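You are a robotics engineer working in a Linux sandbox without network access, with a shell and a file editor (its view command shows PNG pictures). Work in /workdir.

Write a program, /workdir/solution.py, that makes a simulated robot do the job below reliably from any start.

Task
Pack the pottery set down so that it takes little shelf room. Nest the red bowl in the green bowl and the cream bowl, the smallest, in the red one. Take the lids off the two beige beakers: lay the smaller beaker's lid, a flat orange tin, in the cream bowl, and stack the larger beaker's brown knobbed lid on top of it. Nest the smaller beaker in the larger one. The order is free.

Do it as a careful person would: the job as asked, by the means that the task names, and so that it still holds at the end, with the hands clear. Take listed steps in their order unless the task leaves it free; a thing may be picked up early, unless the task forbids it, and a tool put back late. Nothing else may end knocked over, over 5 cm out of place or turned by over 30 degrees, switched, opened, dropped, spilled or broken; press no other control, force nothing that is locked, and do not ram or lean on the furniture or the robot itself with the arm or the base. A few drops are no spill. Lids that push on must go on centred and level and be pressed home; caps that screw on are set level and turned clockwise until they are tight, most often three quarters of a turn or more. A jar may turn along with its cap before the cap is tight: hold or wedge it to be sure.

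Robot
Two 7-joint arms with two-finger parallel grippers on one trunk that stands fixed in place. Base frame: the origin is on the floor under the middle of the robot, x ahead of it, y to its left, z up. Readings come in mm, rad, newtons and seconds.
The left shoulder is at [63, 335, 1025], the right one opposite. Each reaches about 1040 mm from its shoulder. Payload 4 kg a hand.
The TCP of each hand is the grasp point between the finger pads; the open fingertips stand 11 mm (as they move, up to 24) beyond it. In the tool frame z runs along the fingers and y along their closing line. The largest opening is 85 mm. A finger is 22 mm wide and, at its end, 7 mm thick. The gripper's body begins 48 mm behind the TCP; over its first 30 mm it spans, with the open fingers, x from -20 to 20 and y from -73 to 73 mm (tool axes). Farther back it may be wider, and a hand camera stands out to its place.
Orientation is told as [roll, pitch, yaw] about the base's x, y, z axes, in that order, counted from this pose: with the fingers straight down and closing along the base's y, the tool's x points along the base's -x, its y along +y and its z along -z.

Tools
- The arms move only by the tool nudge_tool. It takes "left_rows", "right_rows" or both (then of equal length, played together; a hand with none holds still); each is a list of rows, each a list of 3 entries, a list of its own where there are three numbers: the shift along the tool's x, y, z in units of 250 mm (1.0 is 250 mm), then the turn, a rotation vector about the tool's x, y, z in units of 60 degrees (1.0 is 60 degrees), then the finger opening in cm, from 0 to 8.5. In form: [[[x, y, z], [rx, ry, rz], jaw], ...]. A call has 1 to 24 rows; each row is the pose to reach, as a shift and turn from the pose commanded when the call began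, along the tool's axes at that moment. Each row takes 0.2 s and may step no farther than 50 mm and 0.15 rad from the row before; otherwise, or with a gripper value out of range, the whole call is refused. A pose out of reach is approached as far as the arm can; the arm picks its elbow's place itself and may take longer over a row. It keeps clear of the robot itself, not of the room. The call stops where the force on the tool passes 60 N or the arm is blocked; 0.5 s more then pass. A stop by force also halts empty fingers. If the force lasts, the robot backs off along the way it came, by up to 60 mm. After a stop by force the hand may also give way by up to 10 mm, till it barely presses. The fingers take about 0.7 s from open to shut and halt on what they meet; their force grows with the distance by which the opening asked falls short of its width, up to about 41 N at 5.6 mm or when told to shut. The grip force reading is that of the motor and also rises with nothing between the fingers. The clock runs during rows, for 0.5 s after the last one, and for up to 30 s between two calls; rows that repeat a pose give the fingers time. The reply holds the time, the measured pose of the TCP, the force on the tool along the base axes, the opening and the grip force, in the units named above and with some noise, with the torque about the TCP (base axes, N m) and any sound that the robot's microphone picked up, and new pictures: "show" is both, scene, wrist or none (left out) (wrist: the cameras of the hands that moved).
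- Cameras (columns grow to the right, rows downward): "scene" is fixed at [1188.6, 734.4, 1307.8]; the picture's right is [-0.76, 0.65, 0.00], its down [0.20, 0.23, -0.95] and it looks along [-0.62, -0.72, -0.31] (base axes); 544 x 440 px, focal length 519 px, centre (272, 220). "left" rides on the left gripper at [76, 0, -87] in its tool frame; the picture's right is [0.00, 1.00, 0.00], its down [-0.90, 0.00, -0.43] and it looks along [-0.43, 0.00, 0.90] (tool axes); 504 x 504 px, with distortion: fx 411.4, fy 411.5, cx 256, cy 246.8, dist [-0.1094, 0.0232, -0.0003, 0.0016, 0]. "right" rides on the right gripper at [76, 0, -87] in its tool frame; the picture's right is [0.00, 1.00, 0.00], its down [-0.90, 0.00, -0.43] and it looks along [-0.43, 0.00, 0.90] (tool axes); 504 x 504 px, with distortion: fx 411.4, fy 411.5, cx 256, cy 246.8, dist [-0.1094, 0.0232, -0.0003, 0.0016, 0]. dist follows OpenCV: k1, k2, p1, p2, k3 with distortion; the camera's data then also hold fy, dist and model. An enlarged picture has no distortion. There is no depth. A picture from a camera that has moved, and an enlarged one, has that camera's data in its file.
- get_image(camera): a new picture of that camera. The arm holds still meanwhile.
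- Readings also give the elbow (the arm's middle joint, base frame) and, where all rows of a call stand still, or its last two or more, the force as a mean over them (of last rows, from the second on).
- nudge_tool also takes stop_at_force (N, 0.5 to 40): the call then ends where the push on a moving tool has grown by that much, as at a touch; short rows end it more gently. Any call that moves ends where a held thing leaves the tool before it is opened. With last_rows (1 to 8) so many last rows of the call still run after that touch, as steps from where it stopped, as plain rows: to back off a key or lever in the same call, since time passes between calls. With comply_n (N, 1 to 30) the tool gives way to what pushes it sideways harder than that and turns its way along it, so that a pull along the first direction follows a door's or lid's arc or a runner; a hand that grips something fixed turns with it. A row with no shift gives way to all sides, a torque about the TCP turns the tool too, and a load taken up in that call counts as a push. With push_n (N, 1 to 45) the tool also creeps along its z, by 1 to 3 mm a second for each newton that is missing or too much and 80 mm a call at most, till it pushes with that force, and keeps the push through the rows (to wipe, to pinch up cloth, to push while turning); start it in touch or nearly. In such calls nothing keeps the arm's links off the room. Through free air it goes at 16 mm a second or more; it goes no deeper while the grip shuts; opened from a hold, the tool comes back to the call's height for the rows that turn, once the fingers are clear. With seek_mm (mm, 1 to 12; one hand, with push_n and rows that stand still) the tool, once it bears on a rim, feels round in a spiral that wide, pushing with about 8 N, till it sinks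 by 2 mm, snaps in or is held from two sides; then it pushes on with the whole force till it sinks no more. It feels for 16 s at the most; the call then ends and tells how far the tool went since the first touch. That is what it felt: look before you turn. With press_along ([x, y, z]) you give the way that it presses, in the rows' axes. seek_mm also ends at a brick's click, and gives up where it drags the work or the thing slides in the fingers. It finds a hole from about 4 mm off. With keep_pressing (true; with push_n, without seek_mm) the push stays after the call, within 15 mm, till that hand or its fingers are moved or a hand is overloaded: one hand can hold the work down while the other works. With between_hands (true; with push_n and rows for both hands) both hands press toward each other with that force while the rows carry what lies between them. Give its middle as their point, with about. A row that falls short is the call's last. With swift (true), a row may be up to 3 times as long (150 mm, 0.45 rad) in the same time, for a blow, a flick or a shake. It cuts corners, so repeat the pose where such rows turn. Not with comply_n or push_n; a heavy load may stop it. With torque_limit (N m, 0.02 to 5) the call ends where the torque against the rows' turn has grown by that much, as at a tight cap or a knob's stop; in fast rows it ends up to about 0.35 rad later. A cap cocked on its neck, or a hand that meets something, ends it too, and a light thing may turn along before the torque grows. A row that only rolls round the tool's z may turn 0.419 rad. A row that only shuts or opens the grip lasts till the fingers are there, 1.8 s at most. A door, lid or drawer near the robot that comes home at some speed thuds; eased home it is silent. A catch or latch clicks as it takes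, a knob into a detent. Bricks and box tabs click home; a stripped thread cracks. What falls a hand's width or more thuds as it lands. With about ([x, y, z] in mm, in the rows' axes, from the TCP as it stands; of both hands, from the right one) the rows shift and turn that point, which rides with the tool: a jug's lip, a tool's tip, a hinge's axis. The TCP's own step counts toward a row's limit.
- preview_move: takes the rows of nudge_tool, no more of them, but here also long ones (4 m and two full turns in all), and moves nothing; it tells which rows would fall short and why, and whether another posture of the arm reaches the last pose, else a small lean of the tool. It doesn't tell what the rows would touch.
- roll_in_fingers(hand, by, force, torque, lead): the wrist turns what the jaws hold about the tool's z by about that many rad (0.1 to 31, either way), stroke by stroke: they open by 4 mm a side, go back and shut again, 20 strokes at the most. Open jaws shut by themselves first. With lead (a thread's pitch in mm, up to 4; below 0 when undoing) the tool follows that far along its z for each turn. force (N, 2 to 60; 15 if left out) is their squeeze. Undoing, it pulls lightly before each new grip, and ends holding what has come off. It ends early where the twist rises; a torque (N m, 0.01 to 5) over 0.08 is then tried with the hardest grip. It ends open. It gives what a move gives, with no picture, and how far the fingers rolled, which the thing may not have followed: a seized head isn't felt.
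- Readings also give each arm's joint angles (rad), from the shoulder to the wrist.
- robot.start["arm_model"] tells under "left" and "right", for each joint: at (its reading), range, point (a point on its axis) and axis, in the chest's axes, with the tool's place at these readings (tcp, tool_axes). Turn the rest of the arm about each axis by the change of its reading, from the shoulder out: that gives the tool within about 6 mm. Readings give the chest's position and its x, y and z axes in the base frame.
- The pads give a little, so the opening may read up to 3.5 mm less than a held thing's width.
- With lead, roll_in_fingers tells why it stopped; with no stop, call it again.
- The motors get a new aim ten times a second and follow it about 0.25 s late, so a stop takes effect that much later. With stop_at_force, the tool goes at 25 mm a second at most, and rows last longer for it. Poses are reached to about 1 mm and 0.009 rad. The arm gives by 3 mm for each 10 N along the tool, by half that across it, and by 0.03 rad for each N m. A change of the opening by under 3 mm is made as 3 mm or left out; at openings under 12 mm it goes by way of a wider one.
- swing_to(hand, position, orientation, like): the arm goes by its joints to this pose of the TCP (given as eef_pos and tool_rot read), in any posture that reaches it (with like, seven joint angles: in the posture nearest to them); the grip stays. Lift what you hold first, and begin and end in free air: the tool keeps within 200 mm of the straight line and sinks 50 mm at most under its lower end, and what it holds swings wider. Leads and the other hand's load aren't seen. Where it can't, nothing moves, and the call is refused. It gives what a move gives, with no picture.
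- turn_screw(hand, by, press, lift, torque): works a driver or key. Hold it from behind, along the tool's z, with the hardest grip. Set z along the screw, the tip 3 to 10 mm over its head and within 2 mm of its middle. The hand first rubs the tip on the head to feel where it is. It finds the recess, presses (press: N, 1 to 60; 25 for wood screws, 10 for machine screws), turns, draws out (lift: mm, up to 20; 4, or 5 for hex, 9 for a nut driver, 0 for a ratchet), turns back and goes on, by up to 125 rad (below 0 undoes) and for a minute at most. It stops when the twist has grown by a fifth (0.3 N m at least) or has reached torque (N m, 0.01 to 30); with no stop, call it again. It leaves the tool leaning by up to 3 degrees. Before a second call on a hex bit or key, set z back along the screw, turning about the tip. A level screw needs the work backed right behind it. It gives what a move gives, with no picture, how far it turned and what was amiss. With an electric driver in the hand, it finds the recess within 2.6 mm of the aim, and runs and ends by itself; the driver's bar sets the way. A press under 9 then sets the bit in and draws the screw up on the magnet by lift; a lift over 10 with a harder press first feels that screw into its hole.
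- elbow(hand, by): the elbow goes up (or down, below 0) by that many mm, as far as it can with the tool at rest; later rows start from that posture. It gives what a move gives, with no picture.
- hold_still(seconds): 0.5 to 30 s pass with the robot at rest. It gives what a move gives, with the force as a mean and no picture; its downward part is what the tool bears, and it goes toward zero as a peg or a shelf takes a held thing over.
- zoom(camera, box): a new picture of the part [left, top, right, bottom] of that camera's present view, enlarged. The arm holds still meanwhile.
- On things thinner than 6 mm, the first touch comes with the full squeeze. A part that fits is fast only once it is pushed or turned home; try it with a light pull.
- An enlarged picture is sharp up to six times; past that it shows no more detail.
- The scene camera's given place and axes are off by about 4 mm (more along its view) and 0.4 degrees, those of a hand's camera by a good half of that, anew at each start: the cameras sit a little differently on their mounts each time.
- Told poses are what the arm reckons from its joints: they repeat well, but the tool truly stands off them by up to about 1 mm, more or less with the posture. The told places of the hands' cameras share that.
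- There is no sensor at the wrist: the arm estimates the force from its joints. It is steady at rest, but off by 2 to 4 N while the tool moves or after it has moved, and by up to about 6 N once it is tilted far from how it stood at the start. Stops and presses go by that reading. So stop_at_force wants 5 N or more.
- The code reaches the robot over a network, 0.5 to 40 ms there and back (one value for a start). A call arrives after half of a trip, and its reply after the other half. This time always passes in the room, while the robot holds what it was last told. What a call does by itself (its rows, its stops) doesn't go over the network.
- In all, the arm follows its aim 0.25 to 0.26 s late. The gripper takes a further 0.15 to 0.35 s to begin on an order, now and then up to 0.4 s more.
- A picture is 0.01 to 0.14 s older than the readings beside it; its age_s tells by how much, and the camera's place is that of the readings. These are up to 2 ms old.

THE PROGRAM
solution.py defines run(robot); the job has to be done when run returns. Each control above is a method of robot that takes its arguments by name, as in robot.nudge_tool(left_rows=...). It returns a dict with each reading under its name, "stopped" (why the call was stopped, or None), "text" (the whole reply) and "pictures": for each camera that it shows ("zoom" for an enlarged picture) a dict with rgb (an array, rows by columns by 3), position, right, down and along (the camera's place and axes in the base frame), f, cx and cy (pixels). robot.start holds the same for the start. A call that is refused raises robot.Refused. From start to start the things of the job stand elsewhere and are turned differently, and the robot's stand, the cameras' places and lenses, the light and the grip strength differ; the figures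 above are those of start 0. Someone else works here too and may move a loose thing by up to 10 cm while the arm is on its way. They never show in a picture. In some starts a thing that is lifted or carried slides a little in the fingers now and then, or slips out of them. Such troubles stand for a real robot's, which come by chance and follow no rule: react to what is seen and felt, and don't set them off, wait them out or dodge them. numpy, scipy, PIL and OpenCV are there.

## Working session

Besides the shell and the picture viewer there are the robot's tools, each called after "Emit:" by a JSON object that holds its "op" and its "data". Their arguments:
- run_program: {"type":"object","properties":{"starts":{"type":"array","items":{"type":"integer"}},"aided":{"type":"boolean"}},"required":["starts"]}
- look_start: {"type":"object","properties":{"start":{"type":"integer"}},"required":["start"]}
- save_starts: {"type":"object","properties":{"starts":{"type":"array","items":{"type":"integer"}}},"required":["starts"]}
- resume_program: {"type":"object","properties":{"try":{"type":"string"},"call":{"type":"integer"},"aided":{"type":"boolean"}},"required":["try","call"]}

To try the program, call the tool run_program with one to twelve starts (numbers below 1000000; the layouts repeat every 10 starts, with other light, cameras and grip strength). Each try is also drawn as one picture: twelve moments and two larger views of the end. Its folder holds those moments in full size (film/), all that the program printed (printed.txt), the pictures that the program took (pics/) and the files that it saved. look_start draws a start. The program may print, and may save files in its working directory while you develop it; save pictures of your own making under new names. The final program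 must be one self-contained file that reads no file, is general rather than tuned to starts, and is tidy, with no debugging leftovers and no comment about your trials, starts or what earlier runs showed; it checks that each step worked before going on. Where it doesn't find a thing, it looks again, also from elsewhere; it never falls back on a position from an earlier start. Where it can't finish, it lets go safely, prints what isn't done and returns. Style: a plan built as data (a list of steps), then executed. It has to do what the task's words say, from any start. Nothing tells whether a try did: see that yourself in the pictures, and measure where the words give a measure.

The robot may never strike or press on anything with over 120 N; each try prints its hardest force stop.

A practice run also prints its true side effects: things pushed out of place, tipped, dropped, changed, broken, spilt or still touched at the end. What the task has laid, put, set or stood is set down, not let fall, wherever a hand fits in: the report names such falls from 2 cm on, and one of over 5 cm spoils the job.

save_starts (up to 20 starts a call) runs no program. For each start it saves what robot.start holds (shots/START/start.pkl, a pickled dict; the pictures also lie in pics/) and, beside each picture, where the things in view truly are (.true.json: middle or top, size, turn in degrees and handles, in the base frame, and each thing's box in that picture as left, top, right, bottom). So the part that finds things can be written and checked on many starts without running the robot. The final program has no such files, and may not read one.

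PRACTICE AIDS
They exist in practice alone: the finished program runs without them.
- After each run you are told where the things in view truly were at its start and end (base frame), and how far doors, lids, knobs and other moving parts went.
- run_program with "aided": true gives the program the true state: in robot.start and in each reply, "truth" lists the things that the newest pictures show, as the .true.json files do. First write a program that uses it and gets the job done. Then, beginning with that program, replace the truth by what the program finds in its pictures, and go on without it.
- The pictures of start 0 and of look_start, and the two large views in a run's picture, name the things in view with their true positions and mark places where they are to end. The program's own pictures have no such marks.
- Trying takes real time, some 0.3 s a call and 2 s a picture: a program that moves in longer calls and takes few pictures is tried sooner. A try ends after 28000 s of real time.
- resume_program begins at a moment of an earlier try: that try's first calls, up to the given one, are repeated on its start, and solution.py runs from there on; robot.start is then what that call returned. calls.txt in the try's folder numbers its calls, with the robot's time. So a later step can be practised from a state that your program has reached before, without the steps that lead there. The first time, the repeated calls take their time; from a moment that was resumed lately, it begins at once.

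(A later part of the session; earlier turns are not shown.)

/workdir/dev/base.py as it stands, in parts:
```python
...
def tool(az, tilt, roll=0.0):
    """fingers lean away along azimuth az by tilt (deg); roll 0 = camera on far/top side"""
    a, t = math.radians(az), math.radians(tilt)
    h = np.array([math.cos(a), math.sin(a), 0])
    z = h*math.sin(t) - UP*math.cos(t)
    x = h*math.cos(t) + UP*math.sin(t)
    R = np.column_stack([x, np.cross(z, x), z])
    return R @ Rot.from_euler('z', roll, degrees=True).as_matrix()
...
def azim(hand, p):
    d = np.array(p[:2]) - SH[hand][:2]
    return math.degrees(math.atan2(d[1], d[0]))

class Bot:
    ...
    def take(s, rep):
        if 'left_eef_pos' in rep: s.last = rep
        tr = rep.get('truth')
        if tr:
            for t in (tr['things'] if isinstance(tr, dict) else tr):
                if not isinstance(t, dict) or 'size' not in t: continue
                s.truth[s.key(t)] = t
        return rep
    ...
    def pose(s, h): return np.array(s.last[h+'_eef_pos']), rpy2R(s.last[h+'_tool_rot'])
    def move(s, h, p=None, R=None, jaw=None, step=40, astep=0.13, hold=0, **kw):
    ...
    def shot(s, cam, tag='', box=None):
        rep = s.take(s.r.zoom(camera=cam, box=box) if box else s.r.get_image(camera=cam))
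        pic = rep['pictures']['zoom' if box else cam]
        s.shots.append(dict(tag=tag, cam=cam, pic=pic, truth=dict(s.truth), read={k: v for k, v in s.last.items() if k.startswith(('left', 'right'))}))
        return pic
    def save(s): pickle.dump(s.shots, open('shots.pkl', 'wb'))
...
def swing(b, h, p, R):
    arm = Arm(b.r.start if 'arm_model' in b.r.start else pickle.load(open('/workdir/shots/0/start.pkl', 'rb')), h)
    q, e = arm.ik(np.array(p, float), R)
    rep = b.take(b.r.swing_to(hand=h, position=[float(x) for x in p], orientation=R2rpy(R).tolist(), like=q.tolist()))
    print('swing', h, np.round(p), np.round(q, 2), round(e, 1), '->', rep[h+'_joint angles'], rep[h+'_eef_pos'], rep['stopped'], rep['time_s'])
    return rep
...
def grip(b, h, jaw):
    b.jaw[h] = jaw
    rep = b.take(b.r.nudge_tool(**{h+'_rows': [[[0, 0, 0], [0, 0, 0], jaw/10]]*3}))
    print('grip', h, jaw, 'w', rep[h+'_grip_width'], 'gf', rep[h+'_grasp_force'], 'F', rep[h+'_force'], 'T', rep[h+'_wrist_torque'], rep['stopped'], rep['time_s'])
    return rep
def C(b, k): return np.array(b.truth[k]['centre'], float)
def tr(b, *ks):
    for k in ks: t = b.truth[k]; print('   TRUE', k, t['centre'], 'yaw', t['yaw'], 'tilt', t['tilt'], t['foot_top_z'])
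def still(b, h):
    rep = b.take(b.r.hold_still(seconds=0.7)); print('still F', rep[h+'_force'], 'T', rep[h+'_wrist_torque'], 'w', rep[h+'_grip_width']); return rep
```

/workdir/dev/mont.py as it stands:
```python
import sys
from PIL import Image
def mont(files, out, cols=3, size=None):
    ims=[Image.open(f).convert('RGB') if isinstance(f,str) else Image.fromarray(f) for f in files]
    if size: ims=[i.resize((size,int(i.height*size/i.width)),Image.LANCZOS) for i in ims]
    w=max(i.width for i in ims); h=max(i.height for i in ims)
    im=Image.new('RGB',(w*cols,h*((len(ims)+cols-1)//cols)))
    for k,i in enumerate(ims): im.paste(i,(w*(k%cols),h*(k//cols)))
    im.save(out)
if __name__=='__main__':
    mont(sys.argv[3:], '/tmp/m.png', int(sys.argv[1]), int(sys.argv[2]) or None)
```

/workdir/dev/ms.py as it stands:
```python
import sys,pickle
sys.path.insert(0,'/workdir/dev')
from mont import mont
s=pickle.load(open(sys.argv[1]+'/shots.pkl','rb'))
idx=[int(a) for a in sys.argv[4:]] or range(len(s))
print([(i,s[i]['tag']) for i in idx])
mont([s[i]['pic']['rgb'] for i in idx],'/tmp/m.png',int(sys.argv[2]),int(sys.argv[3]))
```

View /tmp/m.png

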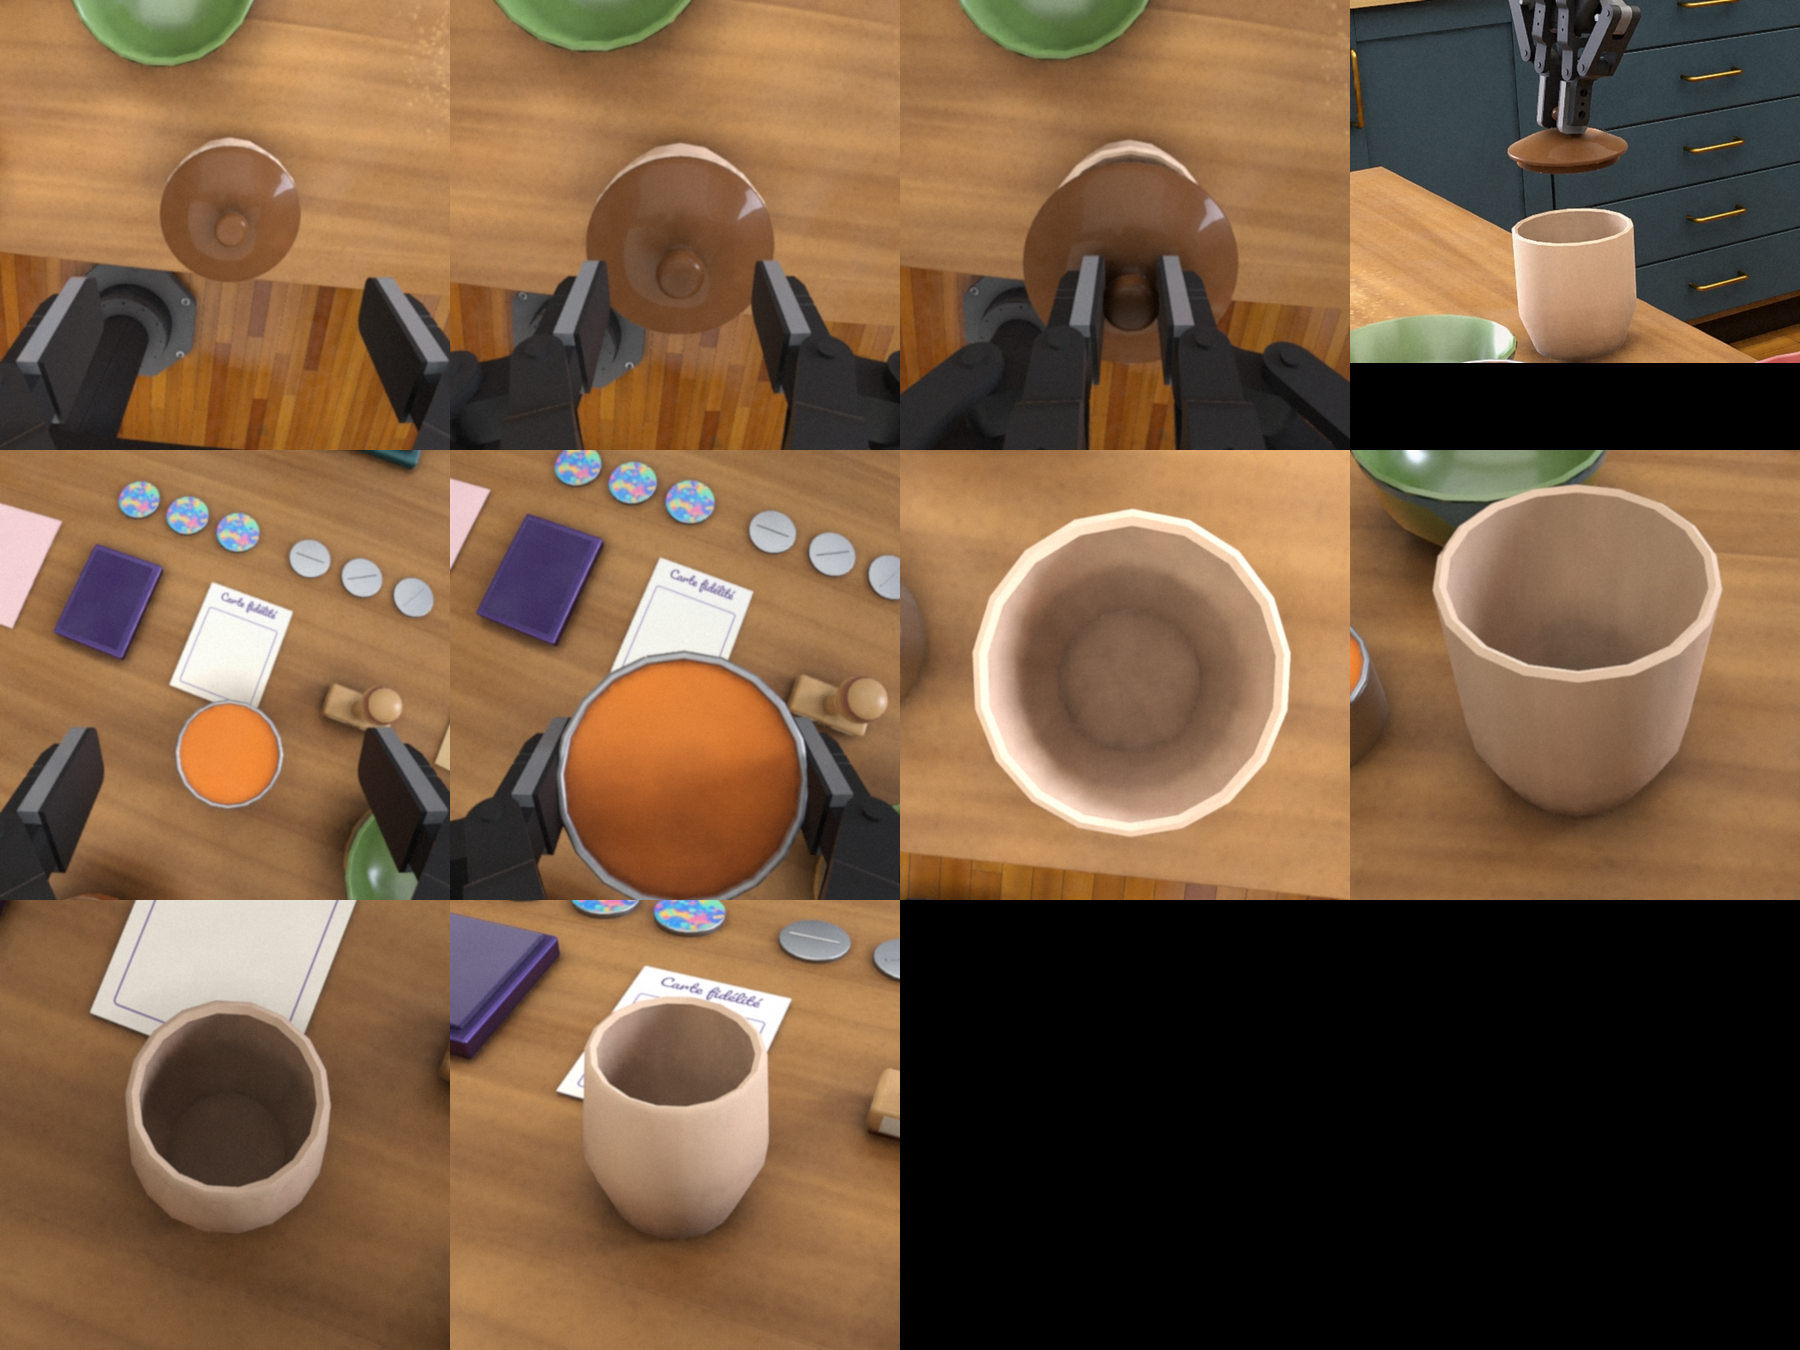

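```bash
cd /workdir/dev && cat >> base.py <<'EOF'
def zoom_on(b, P, size, tag):
    pic = b.r.start['pictures']['scene'] if 'scene' in b.r.start['pictures'] else pickle.load(open('/workdir/shots/0/start.pkl', 'rb'))['pictures']['scene']
    d = np.array(P) - pic['position']; z = d @ pic['along']
    u = pic['cx'] + pic['f']*(d @ pic['right'])/z; v = pic['cy'] + pic['f']*(d @ pic['down'])/z; r = max(45, size/2*pic['f']/z)
    return b.shot('scene', tag, [int(max(0, u-r)), int(max(0, v-r*0.81)), int(min(544, u+r)), int(min(440, v+r*0.81))])
def rim_pose(h, c, rad, lean, depth, roll, az=None):
    az = azim(h, c) if az is None else az
    R = tool(az, lean, roll); hz = np.array([math.cos(math.radians(az)), math.sin(math.radians(az)), 0])
    rim = np.array(c) - hz*(rad-2)
    return rim + R[:, 2]*(depth-24), R
EOF
cat > e3.py <<'EOF'

def run(robot):
    b = Bot(robot)
    swing(b, 'left', [450, 450, 1200], tool(0, 20))
    swing(b, 'right', [500, -300, 1150], tool(0, 20))
    for h, k, rad, dst, roll, lift in (('right', 'red', 60, 'green', 90, 10), ('left', 'cream', 55, 'red', 90, 20)):
        lean = 22 if k == 'red' else 32
        p, R = rim_pose(h, C(b, k)+[0, 0, 28], rad, lean, 15, roll)
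        b.move(h, p - R[:, 2]*120, R, jaw=35); b.shot(h, k); tr(b, k)
        p, R = rim_pose(h, C(b, k)+[0, 0, 28], rad, lean, 15, roll)
        b.move(h, p - R[:, 2]*40, R); b.shot(h, k); tr(b, k); still(b, h)
        b.move(h, p, R, step=20); grip(b, h, 0); b.shot(h, k+' grip'); tr(b, k)
        b.move(h, p+[0, 0, 60], R, step=20); still(b, h); b.shot(h, k+' lifted'); tr(b, k)
        b.move(h, p+[0, 0, 370], R); zoom_on(b, C(b, k), 170, k); zoom_on(b, C(b, k), 170, k); tr(b, k)
        p, R = rim_pose(h, C(b, dst)+[0, 0, 28], rad, lean, 15, roll)
        b.move(h, p+[0, 0, 200], R); b.shot(h, k+' over'); tr(b, dst)
        p, R = rim_pose(h, C(b, dst)+[0, 0, 28], rad, lean, 15, roll)
        b.move(h, p+[0, 0, 70], R); b.shot(h, k+' over'); tr(b, dst, k)
        b.move(h, p+[0, 0, 35], R)
        b.move(h, p+[0, 0, 0], R, stop_at_force=6, step=5); b.shot(h, k+' down'); tr(b, dst, k)
        zoom_on(b, C(b, k), 170, k)
        grip(b, h, 14); b.shot(h, k+' open'); tr(b, dst, k)
        b.move(h, b.pose(h)[0] - R[:, 2]*50, R, step=20); b.shot(h, k+' away'); tr(b, dst, k)
        b.move(h, [500, -350 if h == 'right' else 400, 1150], tool(0, 20))
    b.save()
EOF
cat base.py e3.py > ../solution.py
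```

```text
(no output)
```

Emit:
{"op": "run_program", "data": {"starts": [0], "aided": true}}

```text
start 0: the program ran to its end; ended at 69 s after 56 calls; force stops 0; side effects: none; picture: runs/004_start0/film.png
truly, at the start (base frame, mm): stoneware bowl middle [641.0, 11.0, 878.0], turned 156.0 degrees; stoneware bowl middle [809.0, -210.0, 878.0], turned -13.0 degrees; stoneware bowl middle [689.0, 364.0, 878.0], turned 147.0 degrees; tin of encaustic wax middle [846.0, -31.0, 935.0], turned 38.0 degrees; teapot lid middle [656.0, -272.0, 964.0], turned -64.0 degrees; bisque beaker middle [846.0, -31.0, 885.0], turned 38.0 degrees; bisque beaker middle [656.0, -272.0, 897.0], turned -64.0 degrees
truly, at the end (base frame, mm): stoneware bowl middle [791.0, -221.0, 884.0], turned 120.0 degrees; stoneware bowl middle [792.0, -221.0, 878.0], turned -13.0 degrees; stoneware bowl middle [791.0, -221.0, 890.0], turned 117.0 degrees; tin of encaustic wax middle [846.0, -31.0, 935.0], turned 38.0 degrees; teapot lid middle [655.0, -273.0, 964.0], turned -64.0 degrees; bisque beaker middle [846.0, -31.0, 885.0], turned 38.0 degrees; bisque beaker middle [656.0, -272.0, 897.0], turned -64.0 degrees
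RUE cream [689.0, 364.0, 878.0] yaw 147.0 tilt 0 [850.0, 906.0]
still F [1.0, -0.4, 0.1] T [0.38, 0.06, 0.01] w 35.5
mv left to [631.3 361.3 913.6] err [-0.1  0.4  0.2] 0.2deg F [0.7, 1.0, 1.3] T [0.22, 0.32, -0.02] w 35.5 gf 0.1 stop None t 47.5
grip left 0 w 5.5 gf 40.0 F [1.5, 0.8, 1.1] T [0.22, 0.53, 0.01] None 49.3
   TRUE cream [691.0, 375.0, 892.0] yaw 158.0 tilt 16 [844.0, 939.0]
mv left to [631.3 361.3 973.6] err [-0.4 -0.6  0.5] 0.4deg F [0.9, -0.4, 0.0] T [0.24, 0.32, 0.07] w 5.5 gf 39.5 stop None t 50.6
still F [0.8, -0.5, 0.2] T [0.24, 0.32, 0.08] w 5.5
   TRUE cream [691.0, 373.0, 953.0] yaw 158.0 tilt 16 [905.0, 1001.0]
mv left to [ 631.3  361.3 1283.6] err [ 0.6 -0.6 -0.1] 0.3deg F [0.1, 0.0, -1.4] T [0.38, 0.26, -0.09] w 5.5 gf 38.7 stop None t 54.1
   TRUE cream [691.0, 374.0, 1262.0] yaw 158.0 tilt 16 [1215.0, 1310.0]
mv left to [ 745.1 -185.9 1119.6] err [-19.6  82.7  24.1] 5.9deg F [0.3, -1.1, -2.2] T [0.49, 0.09, 0.11] w 4.0 gf 38.0 stop None t 58.3
   TRUE red [791.0, -221.0, 884.0] yaw 122.0 tilt 0 [856.0, 912.0]
mv left to [ 745.1 -185.9  989.6] err [ 1.  -0.8  0.8] 0.5deg F [0.5, -0.6, -2.0] T [0.5, 0.04, -0.02] w 4.0 gf 37.7 stop None t 59.9
   TRUE red [791.0, -221.0, 884.0] yaw 122.0 tilt 0 [856.0, 912.0]
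   TRUE cream [800.0, -217.0, 972.0] yaw 119.0 tilt 19 [921.0, 1022.0]
mv left to [ 745.1 -185.9  954.6] err [-1.2  0.7 -8.1] 0.6deg F [0.4, -1.6, -4.8] T [0.49, 0.17, 0.03] w 4.0 gf 37.7 stop None t 60.6
mv left to [ 745.1 -185.9  919.6] err [ 0.  -0.9 15.9] 0.6deg F [-2.2, -2.0, -0.6] T [0.57, 0.2, -0.02] w 4.0 gf 38.2 stop stopped in row 6 (left hand): the force on the tool changed by as much as was asked; the commanded pose now lies on the row's line, as far along as the tool got t 62.5
   TRUE red [792.0, -220.0, 885.0] yaw 122.0 tilt 1 [855.0, 914.0]
   TRUE cream [798.0, -218.0, 917.0] yaw 119.0 tilt 19 [866.0, 967.0]
grip left 14 w 13.5 gf 0.1 F [0.5, -0.9, 2.5] T [0.48, -0.06, 0.19] None 64.0
   TRUE red [791.0, -221.0, 884.0] yaw 120.0 tilt 0 [856.0, 912.0]
   TRUE cream [791.0, -221.0, 890.0] yaw 117.0 tilt 0 [862.0, 918.0]
mv left to [ 725.3 -168.4  980. ] err [-0.7 -1.7 -2.9] 0.6deg F [-0.7, -2.4, 0.5] T [0.63, -0.04, 0.12] w 14.0 gf 0.1 stop None t 65.3
   TRUE red [791.0, -221.0, 884.0] yaw 120.0 tilt 0 [856.0, 912.0]
   TRUE cream [791.0, -221.0, 890.0] yaw 117.0 tilt 0 [862.0, 918.0]
mv left to [ 500.  400. 1150.] err [-2.9 -0.7  2.2] 0.3deg F [1.2, 0.0, 0.6] T [0.4, 0.35, 0.19] w 14.0 gf 0.1 stop None t 69.2
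```

```bash
cd /workdir/runs/004_start0; sed -n 3,34p printed.txt | cut -c1-170; python3 ../../dev/ms.py . 4 450 1 2 3 4 7 8 9 11 15 16 21 22
```

```text
mv right to [ 549.8  -43.6 1025.6] err [ 0.8  0.7 -0. ] 0.3deg F [-0.9, -1.5, -1.1] T [0.15, -0.05, 0.11] w 35.2 gf 0.1 stop None t 17.9
   TRUE red [641.0, 11.0, 878.0] yaw 156.0 tilt 0 [850.0, 906.0]
mv right to [575.5 -28.2 951.4] err [0.1 0.  1.1] 0.2deg F [-0.6, 0.1, 0.5] T [-0.32, -0.1, 0.16] w 35.2 gf 0.1 stop None t 18.9
   TRUE red [641.0, 11.0, 878.0] yaw 156.0 tilt 0 [850.0, 906.0]
still F [-0.8, 0.2, -0.1] T [-0.22, -0.08, 0.18] w 35.2
mv right to [588.3 -20.5 914.3] err [ 0.4 -0.7 -0.7] 0.3deg F [-0.1, -0.8, -0.8] T [0.02, -0.16, 0.3] w 35.2 gf 0.1 stop None t 21.2
grip right 0 w 4.8 gf 39.0 F [-0.6, 0.0, -0.8] T [0.05, 0.11, 0.01] None 23.6
   TRUE red [645.0, 4.0, 884.0] yaw 146.0 tilt 8 [848.0, 920.0]
mv right to [588.3 -20.5 974.3] err [-0.4  0.4 -0.4] 0.5deg F [0.2, 0.0, -2.8] T [-0.14, 0.19, 0.42] w 4.8 gf 38.3 stop None t 25.5
still F [0.2, 0.1, -2.8] T [-0.16, 0.19, 0.41] w 4.8
   TRUE red [645.0, 4.0, 943.0] yaw 146.0 tilt 8 [907.0, 980.0]
mv right to [ 588.3  -20.5 1284.3] err [-2.1 -1.7 -1.6] 0.4deg F [-0.6, -0.6, -3.2] T [0.09, -0.03, 0.21] w 4.8 gf 38.7 stop None t 29.6
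   TRUE red [643.0, 3.0, 1253.0] yaw 146.0 tilt 9 [1216.0, 1290.0]
mv right to [ 748.5 -220.1 1114.3] err [ 0.2 -0.2  1.9] 0.2deg F [0.4, 0.0, -3.5] T [-0.07, 0.24, 0.09] w 4.8 gf 38.4 stop None t 32.0
   TRUE green [809.0, -210.0, 878.0] yaw -13.0 tilt 0 [850.0, 906.0]
mv right to [ 748.5 -220.1  984.3] err [ 0.6 -0.2  1.1] 0.4deg F [-0.4, 0.4, -2.6] T [-0.19, 0.05, 0.12] w 4.8 gf 38.2 stop None t 33.4
   TRUE green [809.0, -210.0, 878.0] yaw -13.0 tilt 0 [850.0, 906.0]
   TRUE red [811.0, -218.0, 956.0] yaw 125.0 tilt 9 [918.0, 993.0]
mv right to [ 748.5 -220.1  949.3] err [-0.3 -0.1  2.2] 0.2deg F [-0.1, -1.3, -3.2] T [0.06, 0.13, 0.25] w 4.8 gf 38.0 stop None t 34.1
mv right to [ 748.5 -220.1  914.3] err [ 0.   0.9 15.6] 0.2deg F [0.7, 0.5, -3.2] T [0.13, 0.1, 0.51] w 4.5 gf 38.0 stop stopped in row 6 (right hand): the force on the t
   TRUE green [806.0, -213.0, 879.0] yaw -9.0 tilt 2 [848.0, 909.0]
   TRUE red [810.0, -217.0, 900.0] yaw 124.0 tilt 9 [862.0, 938.0]
grip right 14 w 13.5 gf 0.1 F [1.4, 1.3, 0.2] T [-0.04, 0.13, 0.26] None 37.4
   TRUE green [802.0, -219.0, 878.0] yaw -12.0 tilt 0 [850.0, 906.0]
   TRUE red [805.0, -219.0, 888.0] yaw 123.0 tilt 2 [858.0, 919.0]
mv right to [ 729.8 -223.4  977.7] err [-0.5 -0.1 -1.7] 0.3deg F [0.4, -1.2, -1.8] T [0.14, -0.12, 0.34] w 14.0 gf 0.1 stop None t 38.6
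   TRUE green [791.0, -221.0, 878.0] yaw -13.0 tilt 0 [850.0, 906.0]
   TRUE red [791.0, -221.0, 884.0] yaw 122.0 tilt 0 [856.0, 912.0]
mv right to [ 500. -350. 1150.] err [0.4 0.  0. ] 0.3deg F [-0.1, 0.2, -2.4] T [-0.07, -0.13, 0.04] w 14.0 gf 0.1 stop None t 41.3
mv left to [ 567.8  358.4 1015.4] err [ 0.   0.6 -0.6] 0.3deg F [-0.3, -0.1, 0.8] T [0.37, 0.21, -0.19] w 35.5 gf 0.1 stop None t 44.2
   TRUE cream [689.0, 364.0, 878.0] yaw 147.0 tilt 0 [850.0, 906.0]
mv left to [610.1 360.3 947.6] err [ 0.1 -1.   0.9] 0.5deg F [1.0, -0.3, 0.7] T [0.34, 0.1, 0.02] w 35.5 gf 0.0 stop None t 45.1
[(1, 'red'), (2, 'red grip'), (3, 'red lifted'), (4, 'red'), (7, 'red over'), (8, 'red down'), (9, 'red'), (11, 'red away'), (15, 'cream lifted'), (16, 'cream'), (21, 'cream'), (22, 'cream open')]
```

View /tmp/m.png

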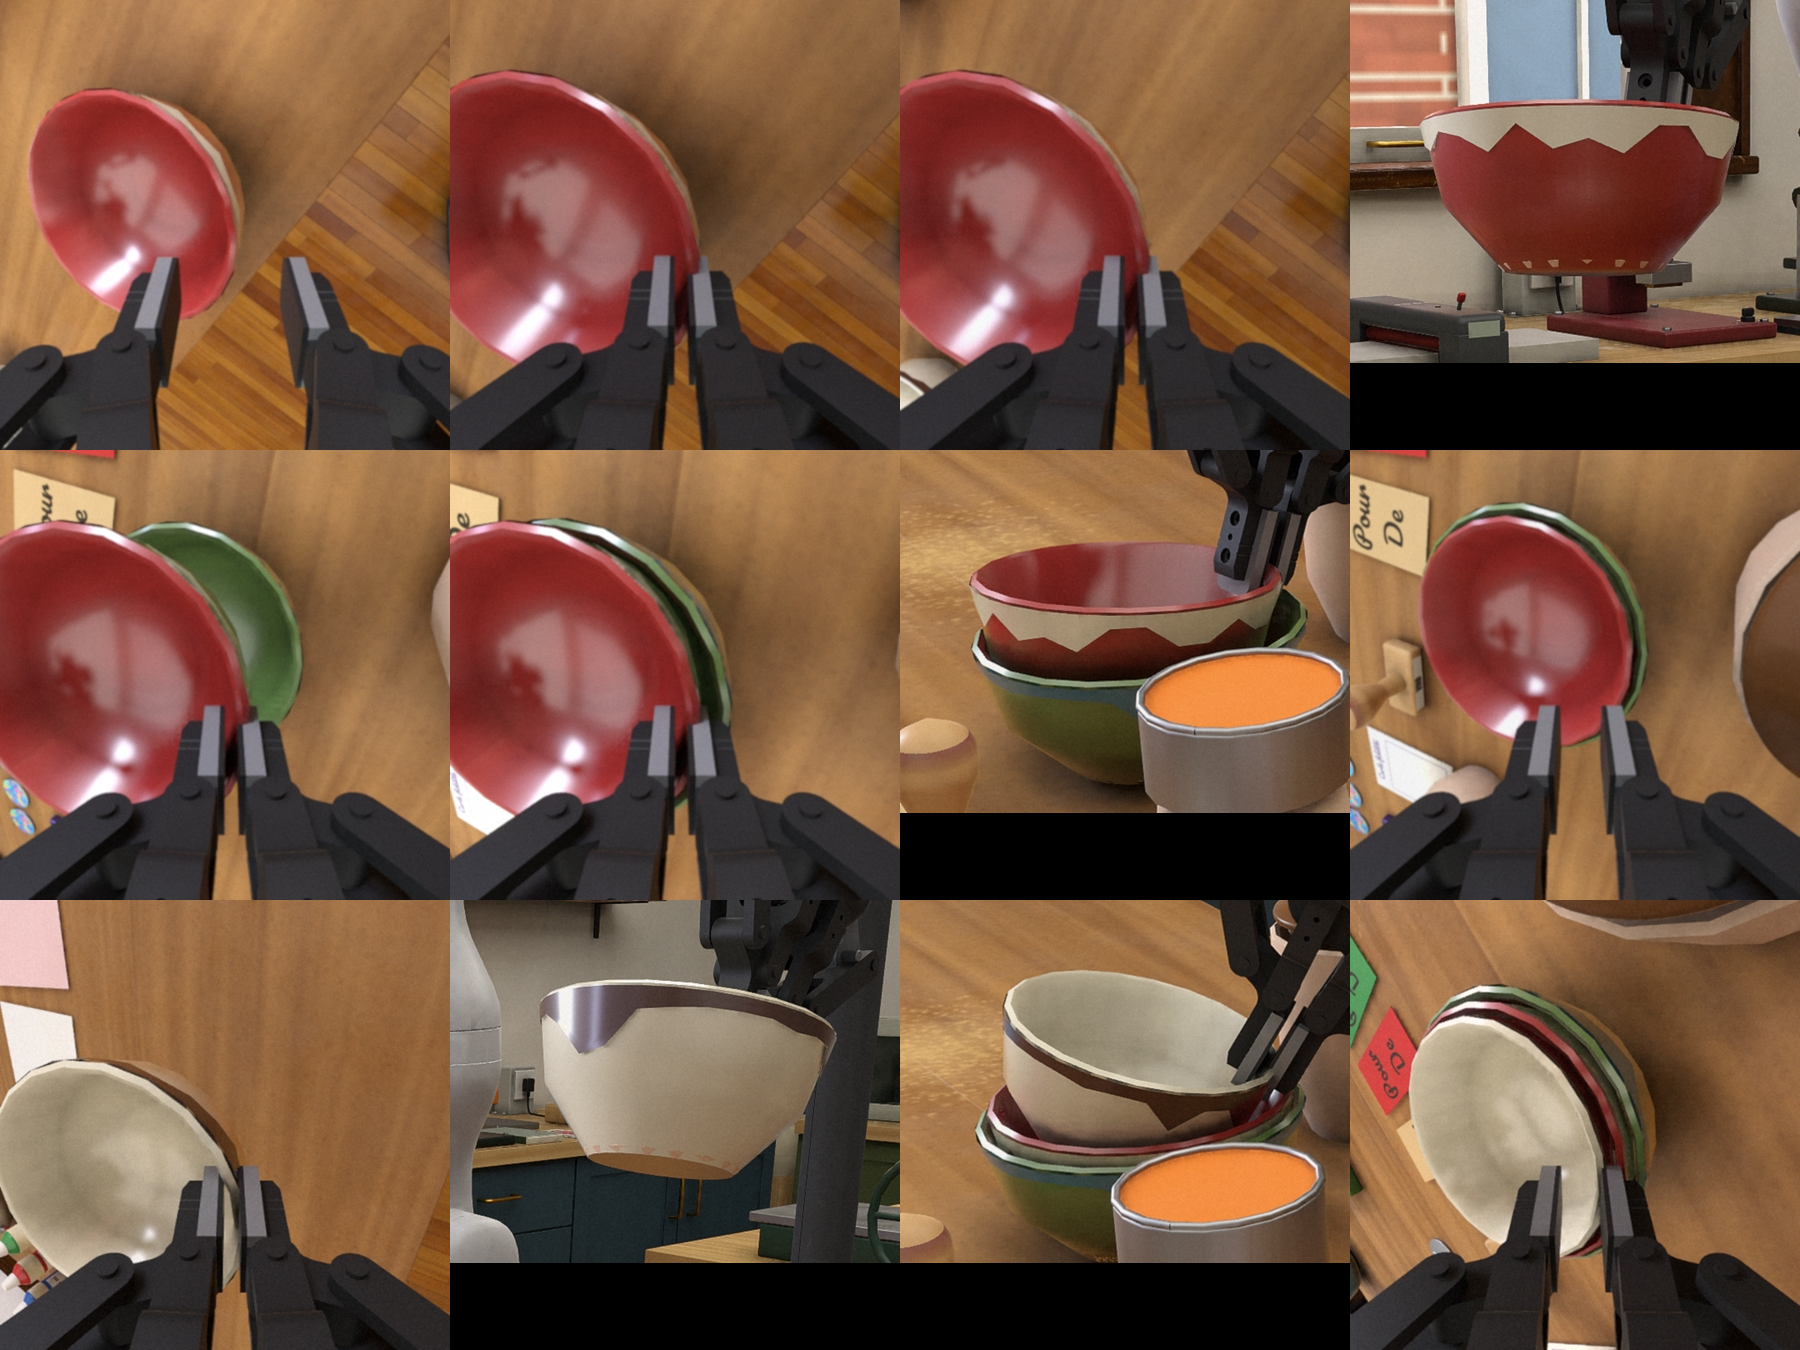

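```bash
cd /workdir/dev && cat ../runs/003_start0/calls.txt | sed -n 28,38p; cat > e4.py <<'EOF'

def run(robot):
    b = Bot(robot); h = 'right'
    print('arm_model' in robot.start, list(robot.start['pictures']))
    S = np.array([846, -31, 885.]); R = tool(azim(h, S), 35)
    b.move(h, S+[0, 0, 150], R, jaw=85); b.shot(h, 'above'); tr(b, 'small'); S = C(b, 'small')
    b.move(h, S+[0, 0, 30], R); grip(b, h, 0); b.shot(h, 'held'); tr(b, 'small')
    b.move(h, S+[0, 0, 130], R); still(b, h); b.shot(h, 'held'); tr(b, 'small')
    b.move(h, [620, -50, 1280], R); b.shot(h, 'held'); zoom_on(b, C(b, 'small'), 130, 'small side'); tr(b, 'small')
    P = np.array([720, -60, 915.]); R = tool(azim(h, P), 35)
    b.move(h, P+[0, 0, 100], R); b.move(h, P+[0, 0, 15], R); b.move(h, P+[0, 0, -10], R, stop_at_force=6, step=5)
    grip(b, h, 85); b.move(h, P+[0, 0, 100], R); b.shot(h, 'down'); tr(b, 'small'); S = C(b, 'small')
    for dz in (36, 22):
      for roll in (0, 15, 30, 45, 60):
        R = tool(azim(h, S), 10, roll); S = C(b, 'small')
        b.move(h, S+[0, 0, dz], R); rep = grip(b, h, 0); b.take(robot.nudge_tool(right_rows=[[[0,0,0],[0,0,0],0]], show='wrist')); tr(b, 'small'); print('   pad yaw', math.degrees(math.atan2(R[1,1], R[0,1])))
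        grip(b, h, 85)
    b.move(h, S+[0, 0, 120], R)
    b.save()
EOF
cat base.py e4.py > ../solution.py
```

```text
28 44.7 s get_image
29 47.3 s nudge_tool
30 47.3 s get_image
31 49.4 s nudge_tool
32 51.2 s nudge_tool
33 52.7 s nudge_tool
34 55.2 s nudge_tool
35 55.2 s get_image
36 56.5 s nudge_tool
37 56.5 s zoom
38 59.1 s nudge_tool
```

Emit:
{"op": "resume_program", "data": {"try": "003_start0", "call": 35, "aided": true}}

```text
start 0: the program ran to its end; ended at 129 s after 58 calls; force stops 0; side effects: none; picture: runs/005_start0/film.png
truly, at the start (base frame, mm): stoneware bowl middle [641.0, 11.0, 878.0], turned 156.0 degrees; stoneware bowl middle [809.0, -210.0, 878.0], turned -13.0 degrees; stoneware bowl middle [689.0, 364.0, 878.0], turned 147.0 degrees; tin of encaustic wax middle [846.0, -31.0, 935.0], turned 38.0 degrees; teapot lid middle [656.0, -272.0, 964.0], turned -64.0 degrees; bisque beaker middle [846.0, -31.0, 885.0], turned 38.0 degrees; bisque beaker middle [656.0, -272.0, 897.0], turned -64.0 degrees
truly, at the end (base frame, mm): stoneware bowl middle [694.0, 81.0, 878.0], turned 152.0 degrees; stoneware bowl middle [809.0, -210.0, 878.0], turned -13.0 degrees; stoneware bowl middle [689.0, 364.0, 878.0], turned 147.0 degrees; tin of encaustic wax middle [660.0, -151.0, 865.0], turned 34.0 degrees; teapot lid middle [660.0, -450.0, 870.0], turned -81.0 degrees; bisque beaker middle [723.0, -45.0, 885.0], turned 32.0 degrees; bisque beaker middle [656.0, -272.0, 897.0], turned -64.0 degrees; rubber stamp middle [920.0, -130.0, 889.0], turned -90.0 degrees; loyalty card middle [935.0, 0.0, 851.0], turned -90.0 degrees; ink pad middle [935.0, 130.0, 857.0], turned 0.0 degrees; gift tag middle [945.0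, -250.0, 851.0], turned -95.0 degrees; badge back middle [1050.0, -40.0, 851.0], turned -90.0 degrees; badge back middle [1050.0, -96.0, 851.0], turned -60.0 degrees; badge front middle [1050.0, 38.0, 852.0], turned -90.0 degrees; badge back middle [1050.0, -152.0, 851.0], turned -30.0 degrees; gift tag middle [945.0, -325.0, 851.0], turned -90.0 degrees
0.3, -0.4, -0.5] T [-0.11, 0.06, 0.16] None 94.5
mv right to [719. -56. 921.] err [-0.7 -0.9  0.3] 0.4deg F [0.3, -0.2, -0.4] T [0.0, 0.02, 0.15] w 85.2 gf 0.2 stop None t 95.4
grip right 0 w 61.2 gf 38.8 F [0.7, 0.2, 2.4] T [-0.29, 0.21, 0.12] None 97.7
   TRUE small [721.0, -54.0, 886.0] yaw 33.0 tilt 1 [850.0, 921.0]
   pad yaw -126.8007111207498
grip right 85 w 85.2 gf 0.0 F [0.4, 0.3, -1.1] T [-0.03, -0.03, 0.21] None 100.1
mv right to [721. -54. 907.] err [0.  0.3 0.5] 0.2deg F [0.3, -0.8, -0.6] T [0.0, -0.02, 0.22] w 85.2 gf 0.1 stop None t 102.4
grip right 0 w 63.5 gf 40.8 F [0.0, -0.7, -0.5] T [0.0, -0.02, 0.23] None 104.1
   TRUE small [721.0, -54.0, 885.0] yaw 32.0 tilt 0 [850.0, 920.0]
   pad yaw -66.95971387127966
grip right 85 w 85.2 gf 0.1 F [0.4, -0.7, -0.5] T [-0.03, 0.02, 0.23] None 106.5
mv right to [721. -54. 907.] err [-0.3  0.1  0.2] 0.2deg F [0.8, 0.7, -0.4] T [-0.17, 0.06, 0.23] w 85.2 gf 0.0 stop None t 107.8
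grip right 0 w 68.8 gf 40.3 F [0.6, 0.1, -0.9] T [-0.06, 0.04, 0.06] None 109.5
   TRUE small [721.0, -53.0, 885.0] yaw 32.0 tilt 0 [850.0, 920.0]
   pad yaw -81.65718031430036
grip right 85 w 84.8 gf 0.0 F [0.7, 0.3, -0.9] T [-0.09, 0.04, 0.06] None 111.8
mv right to [721. -53. 907.] err [ 0.4  0.5 -0.2] 0.5deg F [0.3, 0.0, -0.6] T [-0.13, -0.06, 0.22] w 84.8 gf 0.0 stop None t 112.7
grip right 0 w 68.0 gf 41.1 F [0.9, -1.1, -0.9] T [0.2, 0.19, 0.17] None 114.2
   TRUE small [721.0, -51.0, 885.0] yaw 33.0 tilt 0 [850.0, 920.0]
   pad yaw -96.49666573592117
grip right 85 w 85.2 gf 0.0 F [0.6, -0.8, -0.8] T [0.19, 0.18, 0.18] None 116.4
mv right to [721. -51. 907.] err [0.1 0.3 1. ] 0.2deg F [0.3, -0.5, -0.2] T [0.01, 0.19, 0.26] w 85.2 gf 0.1 stop None t 117.5
grip right 0 w 61.2 gf 40.8 F [1.6, -1.6, 2.6] T [-0.03, 0.26, 0.19] None 119.7
   TRUE small [721.0, -48.0, 885.0] yaw 35.0 tilt 0 [850.0, 920.0]
   pad yaw -111.36286089960952
grip right 85 w 85.2 gf 0.0 F [0.9, -0.6, -1.0] T [-0.05, 0.04, 0.25] None 121.9
mv right to [721. -48. 907.] err [-0.2 -0.4  1. ] 0.2deg F [0.2, -1.1, -0.6] T [0.19, -0.08, 0.15] w 85.2 gf 0.1 stop None t 123.6
grip right 0 w 64.0 gf 39.6 F [1.4, -1.6, 1.3] T [-0.18, 0.0, 0.12] None 125.3
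   TRUE small [723.0, -46.0, 885.0] yaw 32.0 tilt 1 [850.0, 921.0]
   pad yaw -126.27318857730432
grip right 85 w 85.2 gf 0.0 F [0.0, -1.6, -1.3] T [-0.01, -0.03, 0.29] None 127.7
mv right to [ 721.  -48. 1005.] err [ 0.  -0.8  0. ] 0.3deg F [0.6, -1.3, -0.9] T [0.16, 0.07, 0.1] w 85.2 gf 0.1 stop None t 128.8
```

```bash
cd /workdir/runs/005_start0; grep -v "^mv\|right 85" printed.txt | cut -c1-100 | head -34; python3 ../../dev/ms.py . 3 544 0 2 4
```

```text
True ['right']
   TRUE small [846.0, -31.0, 885.0] yaw 38.0 tilt 0 [850.0, 920.0]
grip right 0 w 63.5 gf 40.6 F [0.0, 0.2, -1.3] T [0.0, 0.07, 0.2] None 60.0
   TRUE small [847.0, -32.0, 885.0] yaw 37.0 tilt 0 [850.0, 920.0]
still F [-0.2, -0.9, -4.4] T [-0.06, -0.02, 0.32] w 60.8
   TRUE small [845.0, -32.0, 984.0] yaw 32.0 tilt 1 [949.0, 1020.0]
   TRUE small [620.0, -50.0, 1251.0] yaw 32.0 tilt 1 [1215.0, 1286.0]
   TRUE small [719.0, -61.0, 885.0] yaw 33.0 tilt 0 [850.0, 920.0]
grip right 0 w 60.8 gf 40.6 F [0.6, 0.3, -1.1] T [-0.18, -0.06, 0.12] None 76.1
   TRUE small [719.0, -61.0, 885.0] yaw 33.0 tilt 0 [850.0, 920.0]
   pad yaw -67.33053906390263
grip right 0 w 65.2 gf 40.3 F [0.2, -0.2, -0.7] T [0.05, -0.01, 0.12] None 81.8
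   TRUE small [719.0, -61.0, 885.0] yaw 33.0 tilt 0 [850.0, 920.0]
   pad yaw -82.11270551747734
grip right 0 w 64.5 gf 40.7 F [-0.1, 0.1, -1.3] T [-0.04, 0.16, 0.09] None 86.7
   TRUE small [719.0, -59.0, 885.0] yaw 33.0 tilt 0 [850.0, 920.0]
   pad yaw -96.95219093909814
grip right 0 w 58.0 gf 41.1 F [1.3, -1.2, 2.0] T [-0.07, 0.01, 0.08] None 92.3
   TRUE small [719.0, -56.0, 885.0] yaw 35.0 tilt 0 [850.0, 920.0]
   pad yaw -111.81766370070875
grip right 0 w 61.2 gf 38.8 F [0.7, 0.2, 2.4] T [-0.29, 0.21, 0.12] None 97.7
   TRUE small [721.0, -54.0, 886.0] yaw 33.0 tilt 1 [850.0, 921.0]
   pad yaw -126.8007111207498
grip right 0 w 63.5 gf 40.8 F [0.0, -0.7, -0.5] T [0.0, -0.02, 0.23] None 104.1
   TRUE small [721.0, -54.0, 885.0] yaw 32.0 tilt 0 [850.0, 920.0]
   pad yaw -66.95971387127966
grip right 0 w 68.8 gf 40.3 F [0.6, 0.1, -0.9] T [-0.06, 0.04, 0.06] None 109.5
   TRUE small [721.0, -53.0, 885.0] yaw 32.0 tilt 0 [850.0, 920.0]
   pad yaw -81.65718031430036
grip right 0 w 68.0 gf 41.1 F [0.9, -1.1, -0.9] T [0.2, 0.19, 0.17] None 114.2
   TRUE small [721.0, -51.0, 885.0] yaw 33.0 tilt 0 [850.0, 920.0]
   pad yaw -96.49666573592117
grip right 0 w 61.2 gf 40.8 F [1.6, -1.6, 2.6] T [-0.03, 0.26, 0.19] None 119.7
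   TRUE small [721.0, -48.0, 885.0] yaw 35.0 tilt 0 [850.0, 920.0]
[(0, 'above'), (2, 'held'), (4, 'small side')]
```

View /tmp/m.png

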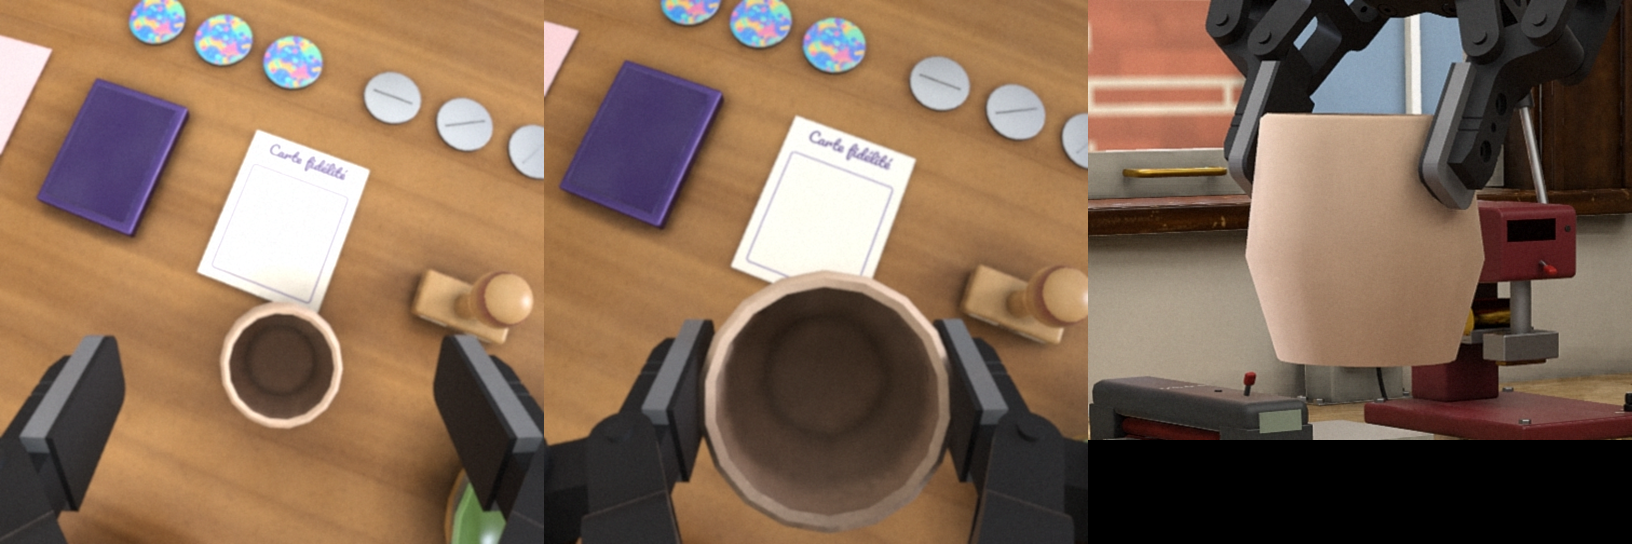

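```bash
cd /workdir/dev && tail -3 ../runs/005_start0/calls.txt; cat > e5.py <<'EOF'

def look(b, h, *ks):
    b.shot(h, ''); tr(b, *ks)
def padyaw(R): return math.degrees(math.atan2(R[1,1], R[0,1]))
def run(robot):
    b = Bot(robot); h = 'right'
    L = np.array([656, -272, 944.])
    b.move(h, [721, -48, 1050], tool(10, 5), jaw=40)
    b.move(h, L+[0, 0, 100], tool(10, 0), jaw=40); look(b, h, 'large')
    for roll in (0, 15, 30, 45):
        R = tool(-4+roll, 0); L = C(b, 'large')+[0, 0, 47]
        b.move(h, L+[0, 0, 16], R); grip(b, h, 85); look(b, h, 'large'); print('  pad', padyaw(R)); 
        if roll == 0: zoom_on(b, L+[0, 0, 20], 160, 'in large')
        grip(b, h, 40)
    b.move(h, L+[0, 0, 100], R)
    S = np.array([723, -45, 920.])
    R = tool(32-90+90, 5)
    b.move(h, S+[0, 0, 120], R, jaw=14); look(b, h, 'small'); print('  pad', padyaw(R))
    b.move(h, S+[0, 0, 40], R); b.move(h, S+[0, 0, 6], R, stop_at_force=6); look(b, h, 'small')
    grip(b, h, 45); look(b, h, 'small'); zoom_on(b, S+[0, 0, 20], 160, 'in small')
    b.move(h, S+[0, 0, 40], R, step=10); still(b, h); look(b, h, 'small'); zoom_on(b, S+[0, 0, 40], 160, 'in small')
    b.save()
EOF
cat base.py e5.py > ../solution.py
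```

```text
91 126.0 s nudge_tool
92 127.7 s nudge_tool
93 128.8 s nudge_tool
```

Emit:
{"op": "resume_program", "data": {"try": "005_start0", "call": 93, "aided": true}}

```text
start 0: the program ran to its end; ended at 163 s after 33 calls; force stops 0; side effects: none; picture: runs/006_start0/film.png
truly, at the start (base frame, mm): stoneware bowl middle [641.0, 11.0, 878.0], turned 156.0 degrees; stoneware bowl middle [809.0, -210.0, 878.0], turned -13.0 degrees; stoneware bowl middle [689.0, 364.0, 878.0], turned 147.0 degrees; tin of encaustic wax middle [846.0, -31.0, 935.0], turned 38.0 degrees; teapot lid middle [656.0, -272.0, 964.0], turned -64.0 degrees; bisque beaker middle [846.0, -31.0, 885.0], turned 38.0 degrees; bisque beaker middle [656.0, -272.0, 897.0], turned -64.0 degrees
truly, at the end (base frame, mm): stoneware bowl middle [694.0, 81.0, 878.0], turned 152.0 degrees; stoneware bowl middle [809.0, -210.0, 878.0], turned -13.0 degrees; stoneware bowl middle [689.0, 364.0, 878.0], turned 147.0 degrees; tin of encaustic wax middle [660.0, -151.0, 865.0], turned 34.0 degrees; teapot lid middle [660.0, -450.0, 870.0], turned -81.0 degrees; bisque beaker middle [723.0, -46.0, 885.0], turned 31.0 degrees; bisque beaker middle [663.0, -268.0, 897.0], turned -67.0 degrees; rubber stamp middle [920.0, -130.0, 889.0], turned -90.0 degrees; loyalty card middle [935.0, 0.0, 851.0], turned -90.0 degrees; ink pad middle [935.0, 130.0, 857.0], turned 0.0 degrees; gift tag middle [945.0, -250.0, 851.0], turned -95.0 degrees; badge back middle [1050.0, -40.0, 851.0], turned -90.0 degrees; badge back middle [1050.0, -96.0, 851.0], turned -60.0 degrees; badge front middle [1050.0, 38.0, 852.0], turned -90.0 degrees; badge front middle [1050.0, 94.0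, 852.0], turned -90.0 degrees; gift tag middle [945.0, -325.0, 851.0], turned -90.0 degrees
0.15, 0.22] w 40.0 gf 0.0 stop None t 132.5
grip right 85 w 86.8 gf 0.1 F [0.9, -0.7, -2.2] T [0.18, 0.33, 0.4] None 134.2
   TRUE large [656.0, -272.0, 908.0] yaw -64.0 tilt 0 [861.0, 955.0]
  pad -94.0
grip right 40 w 39.5 gf 0.1 F [0.8, -0.4, -0.6] T [0.12, 0.17, 0.33] None 136.2
mv right to [ 656. -272.  960.] err [0.6 0.4 0.4] 0.2deg F [0.9, 0.4, 0.0] T [-0.07, 0.23, 0.21] w 39.5 gf 0.2 stop None t 137.3
grip right 85 w 88.5 gf 0.0 F [1.0, 0.2, 0.1] T [-0.03, 0.17, 0.19] None 139.0
   TRUE large [657.0, -271.0, 910.0] yaw -63.0 tilt 1 [862.0, 957.0]
  pad -79.00000000000001
grip right 40 w 40.0 gf 0.1 F [0.6, 1.2, 0.3] T [-0.39, 0.34, 0.1] None 140.9
mv right to [ 661. -272.  960.] err [0.  0.2 0.3] 0.3deg F [1.0, -0.3, 0.0] T [0.02, -0.02, 0.15] w 40.0 gf 0.0 stop None t 142.1
grip right 85 w 88.0 gf 0.0 F [0.9, -0.3, -1.6] T [-0.07, -0.07, 0.28] None 143.8
   TRUE large [661.0, -272.0, 909.0] yaw -56.0 tilt 1 [861.0, 957.0]
  pad -64.0
grip right 40 w 39.5 gf 0.0 F [0.5, -0.4, -0.1] T [-0.13, -0.01, 0.1] None 145.7
mv right to [ 663. -267.  960.] err [ 0.3 -0.6 -0.1] 0.3deg F [0.3, -0.3, -0.6] T [-0.04, 0.01, 0.35] w 40.0 gf 0.0 stop None t 146.8
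grip right 85 w 88.5 gf 0.1 F [0.6, 0.1, 0.2] T [0.0, -0.02, 0.36] None 148.7
   TRUE large [663.0, -267.0, 910.0] yaw -67.0 tilt 1 [862.0, 957.0]
  pad -49.00000000000001
grip right 40 w 40.0 gf 0.0 F [0.8, -0.1, -0.1] T [0.07, 0.12, 0.02] None 150.6
mv right to [ 663. -267. 1044.] err [-0.7 -0.2 -0.4] 0.3deg F [1.6, -1.2, -1.6] T [0.3, 0.26, 0.12] w 40.0 gf 0.0 stop None t 151.9
mv right to [ 723.  -45. 1040.] err [-20.1 -69.1   0.7] 3.5deg F [2.0, -1.1, -1.3] T [0.12, 0.3, 0.1] w 14.0 gf 0.1 stop None t 154.0
   TRUE small [724.0, -46.0, 885.0] yaw 31.0 tilt 0 [850.0, 920.0]
  pad -58.00000000000001
mv right to [723. -45. 960.] err [-0.6 -0.9 -0.6] 0.3deg F [0.7, -1.2, 0.0] T [0.27, 0.0, 0.3] w 14.0 gf 0.1 stop None t 155.5
mv right to [723. -45. 926.] err [0.6 0.4 0.9] 0.2deg F [0.3, -0.1, -0.3] T [0.07, -0.02, 0.18] w 14.0 gf 0.0 stop None t 157.4
   TRUE small [724.0, -46.0, 885.0] yaw 31.0 tilt 0 [850.0, 920.0]
grip right 45 w 44.5 gf 0.0 F [0.1, -1.0, 2.2] T [0.15, 0.1, 0.03] None 159.3
   TRUE small [723.0, -46.0, 885.0] yaw 31.0 tilt 0 [850.0, 920.0]
mv right to [723. -45. 960.] err [-0.8 -0.5 -1.5] 0.2deg F [1.4, -0.7, -0.9] T [0.13, 0.22, 0.06] w 45.2 gf 0.0 stop None t 161.3
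still F [1.3, -0.7, -1.0] T [0.14, 0.21, 0.06] w 45.2
   TRUE small [723.0, -46.0, 885.0] yaw 31.0 tilt 0 [850.0, 920.0]
```

```bash
cd /workdir/runs/006_start0; python3 ../../dev/ms.py . 3 544 1 2 7 8 9 11
```

```text
[(1, ''), (2, 'in large'), (7, ''), (8, ''), (9, 'in small'), (11, 'in small')]
```

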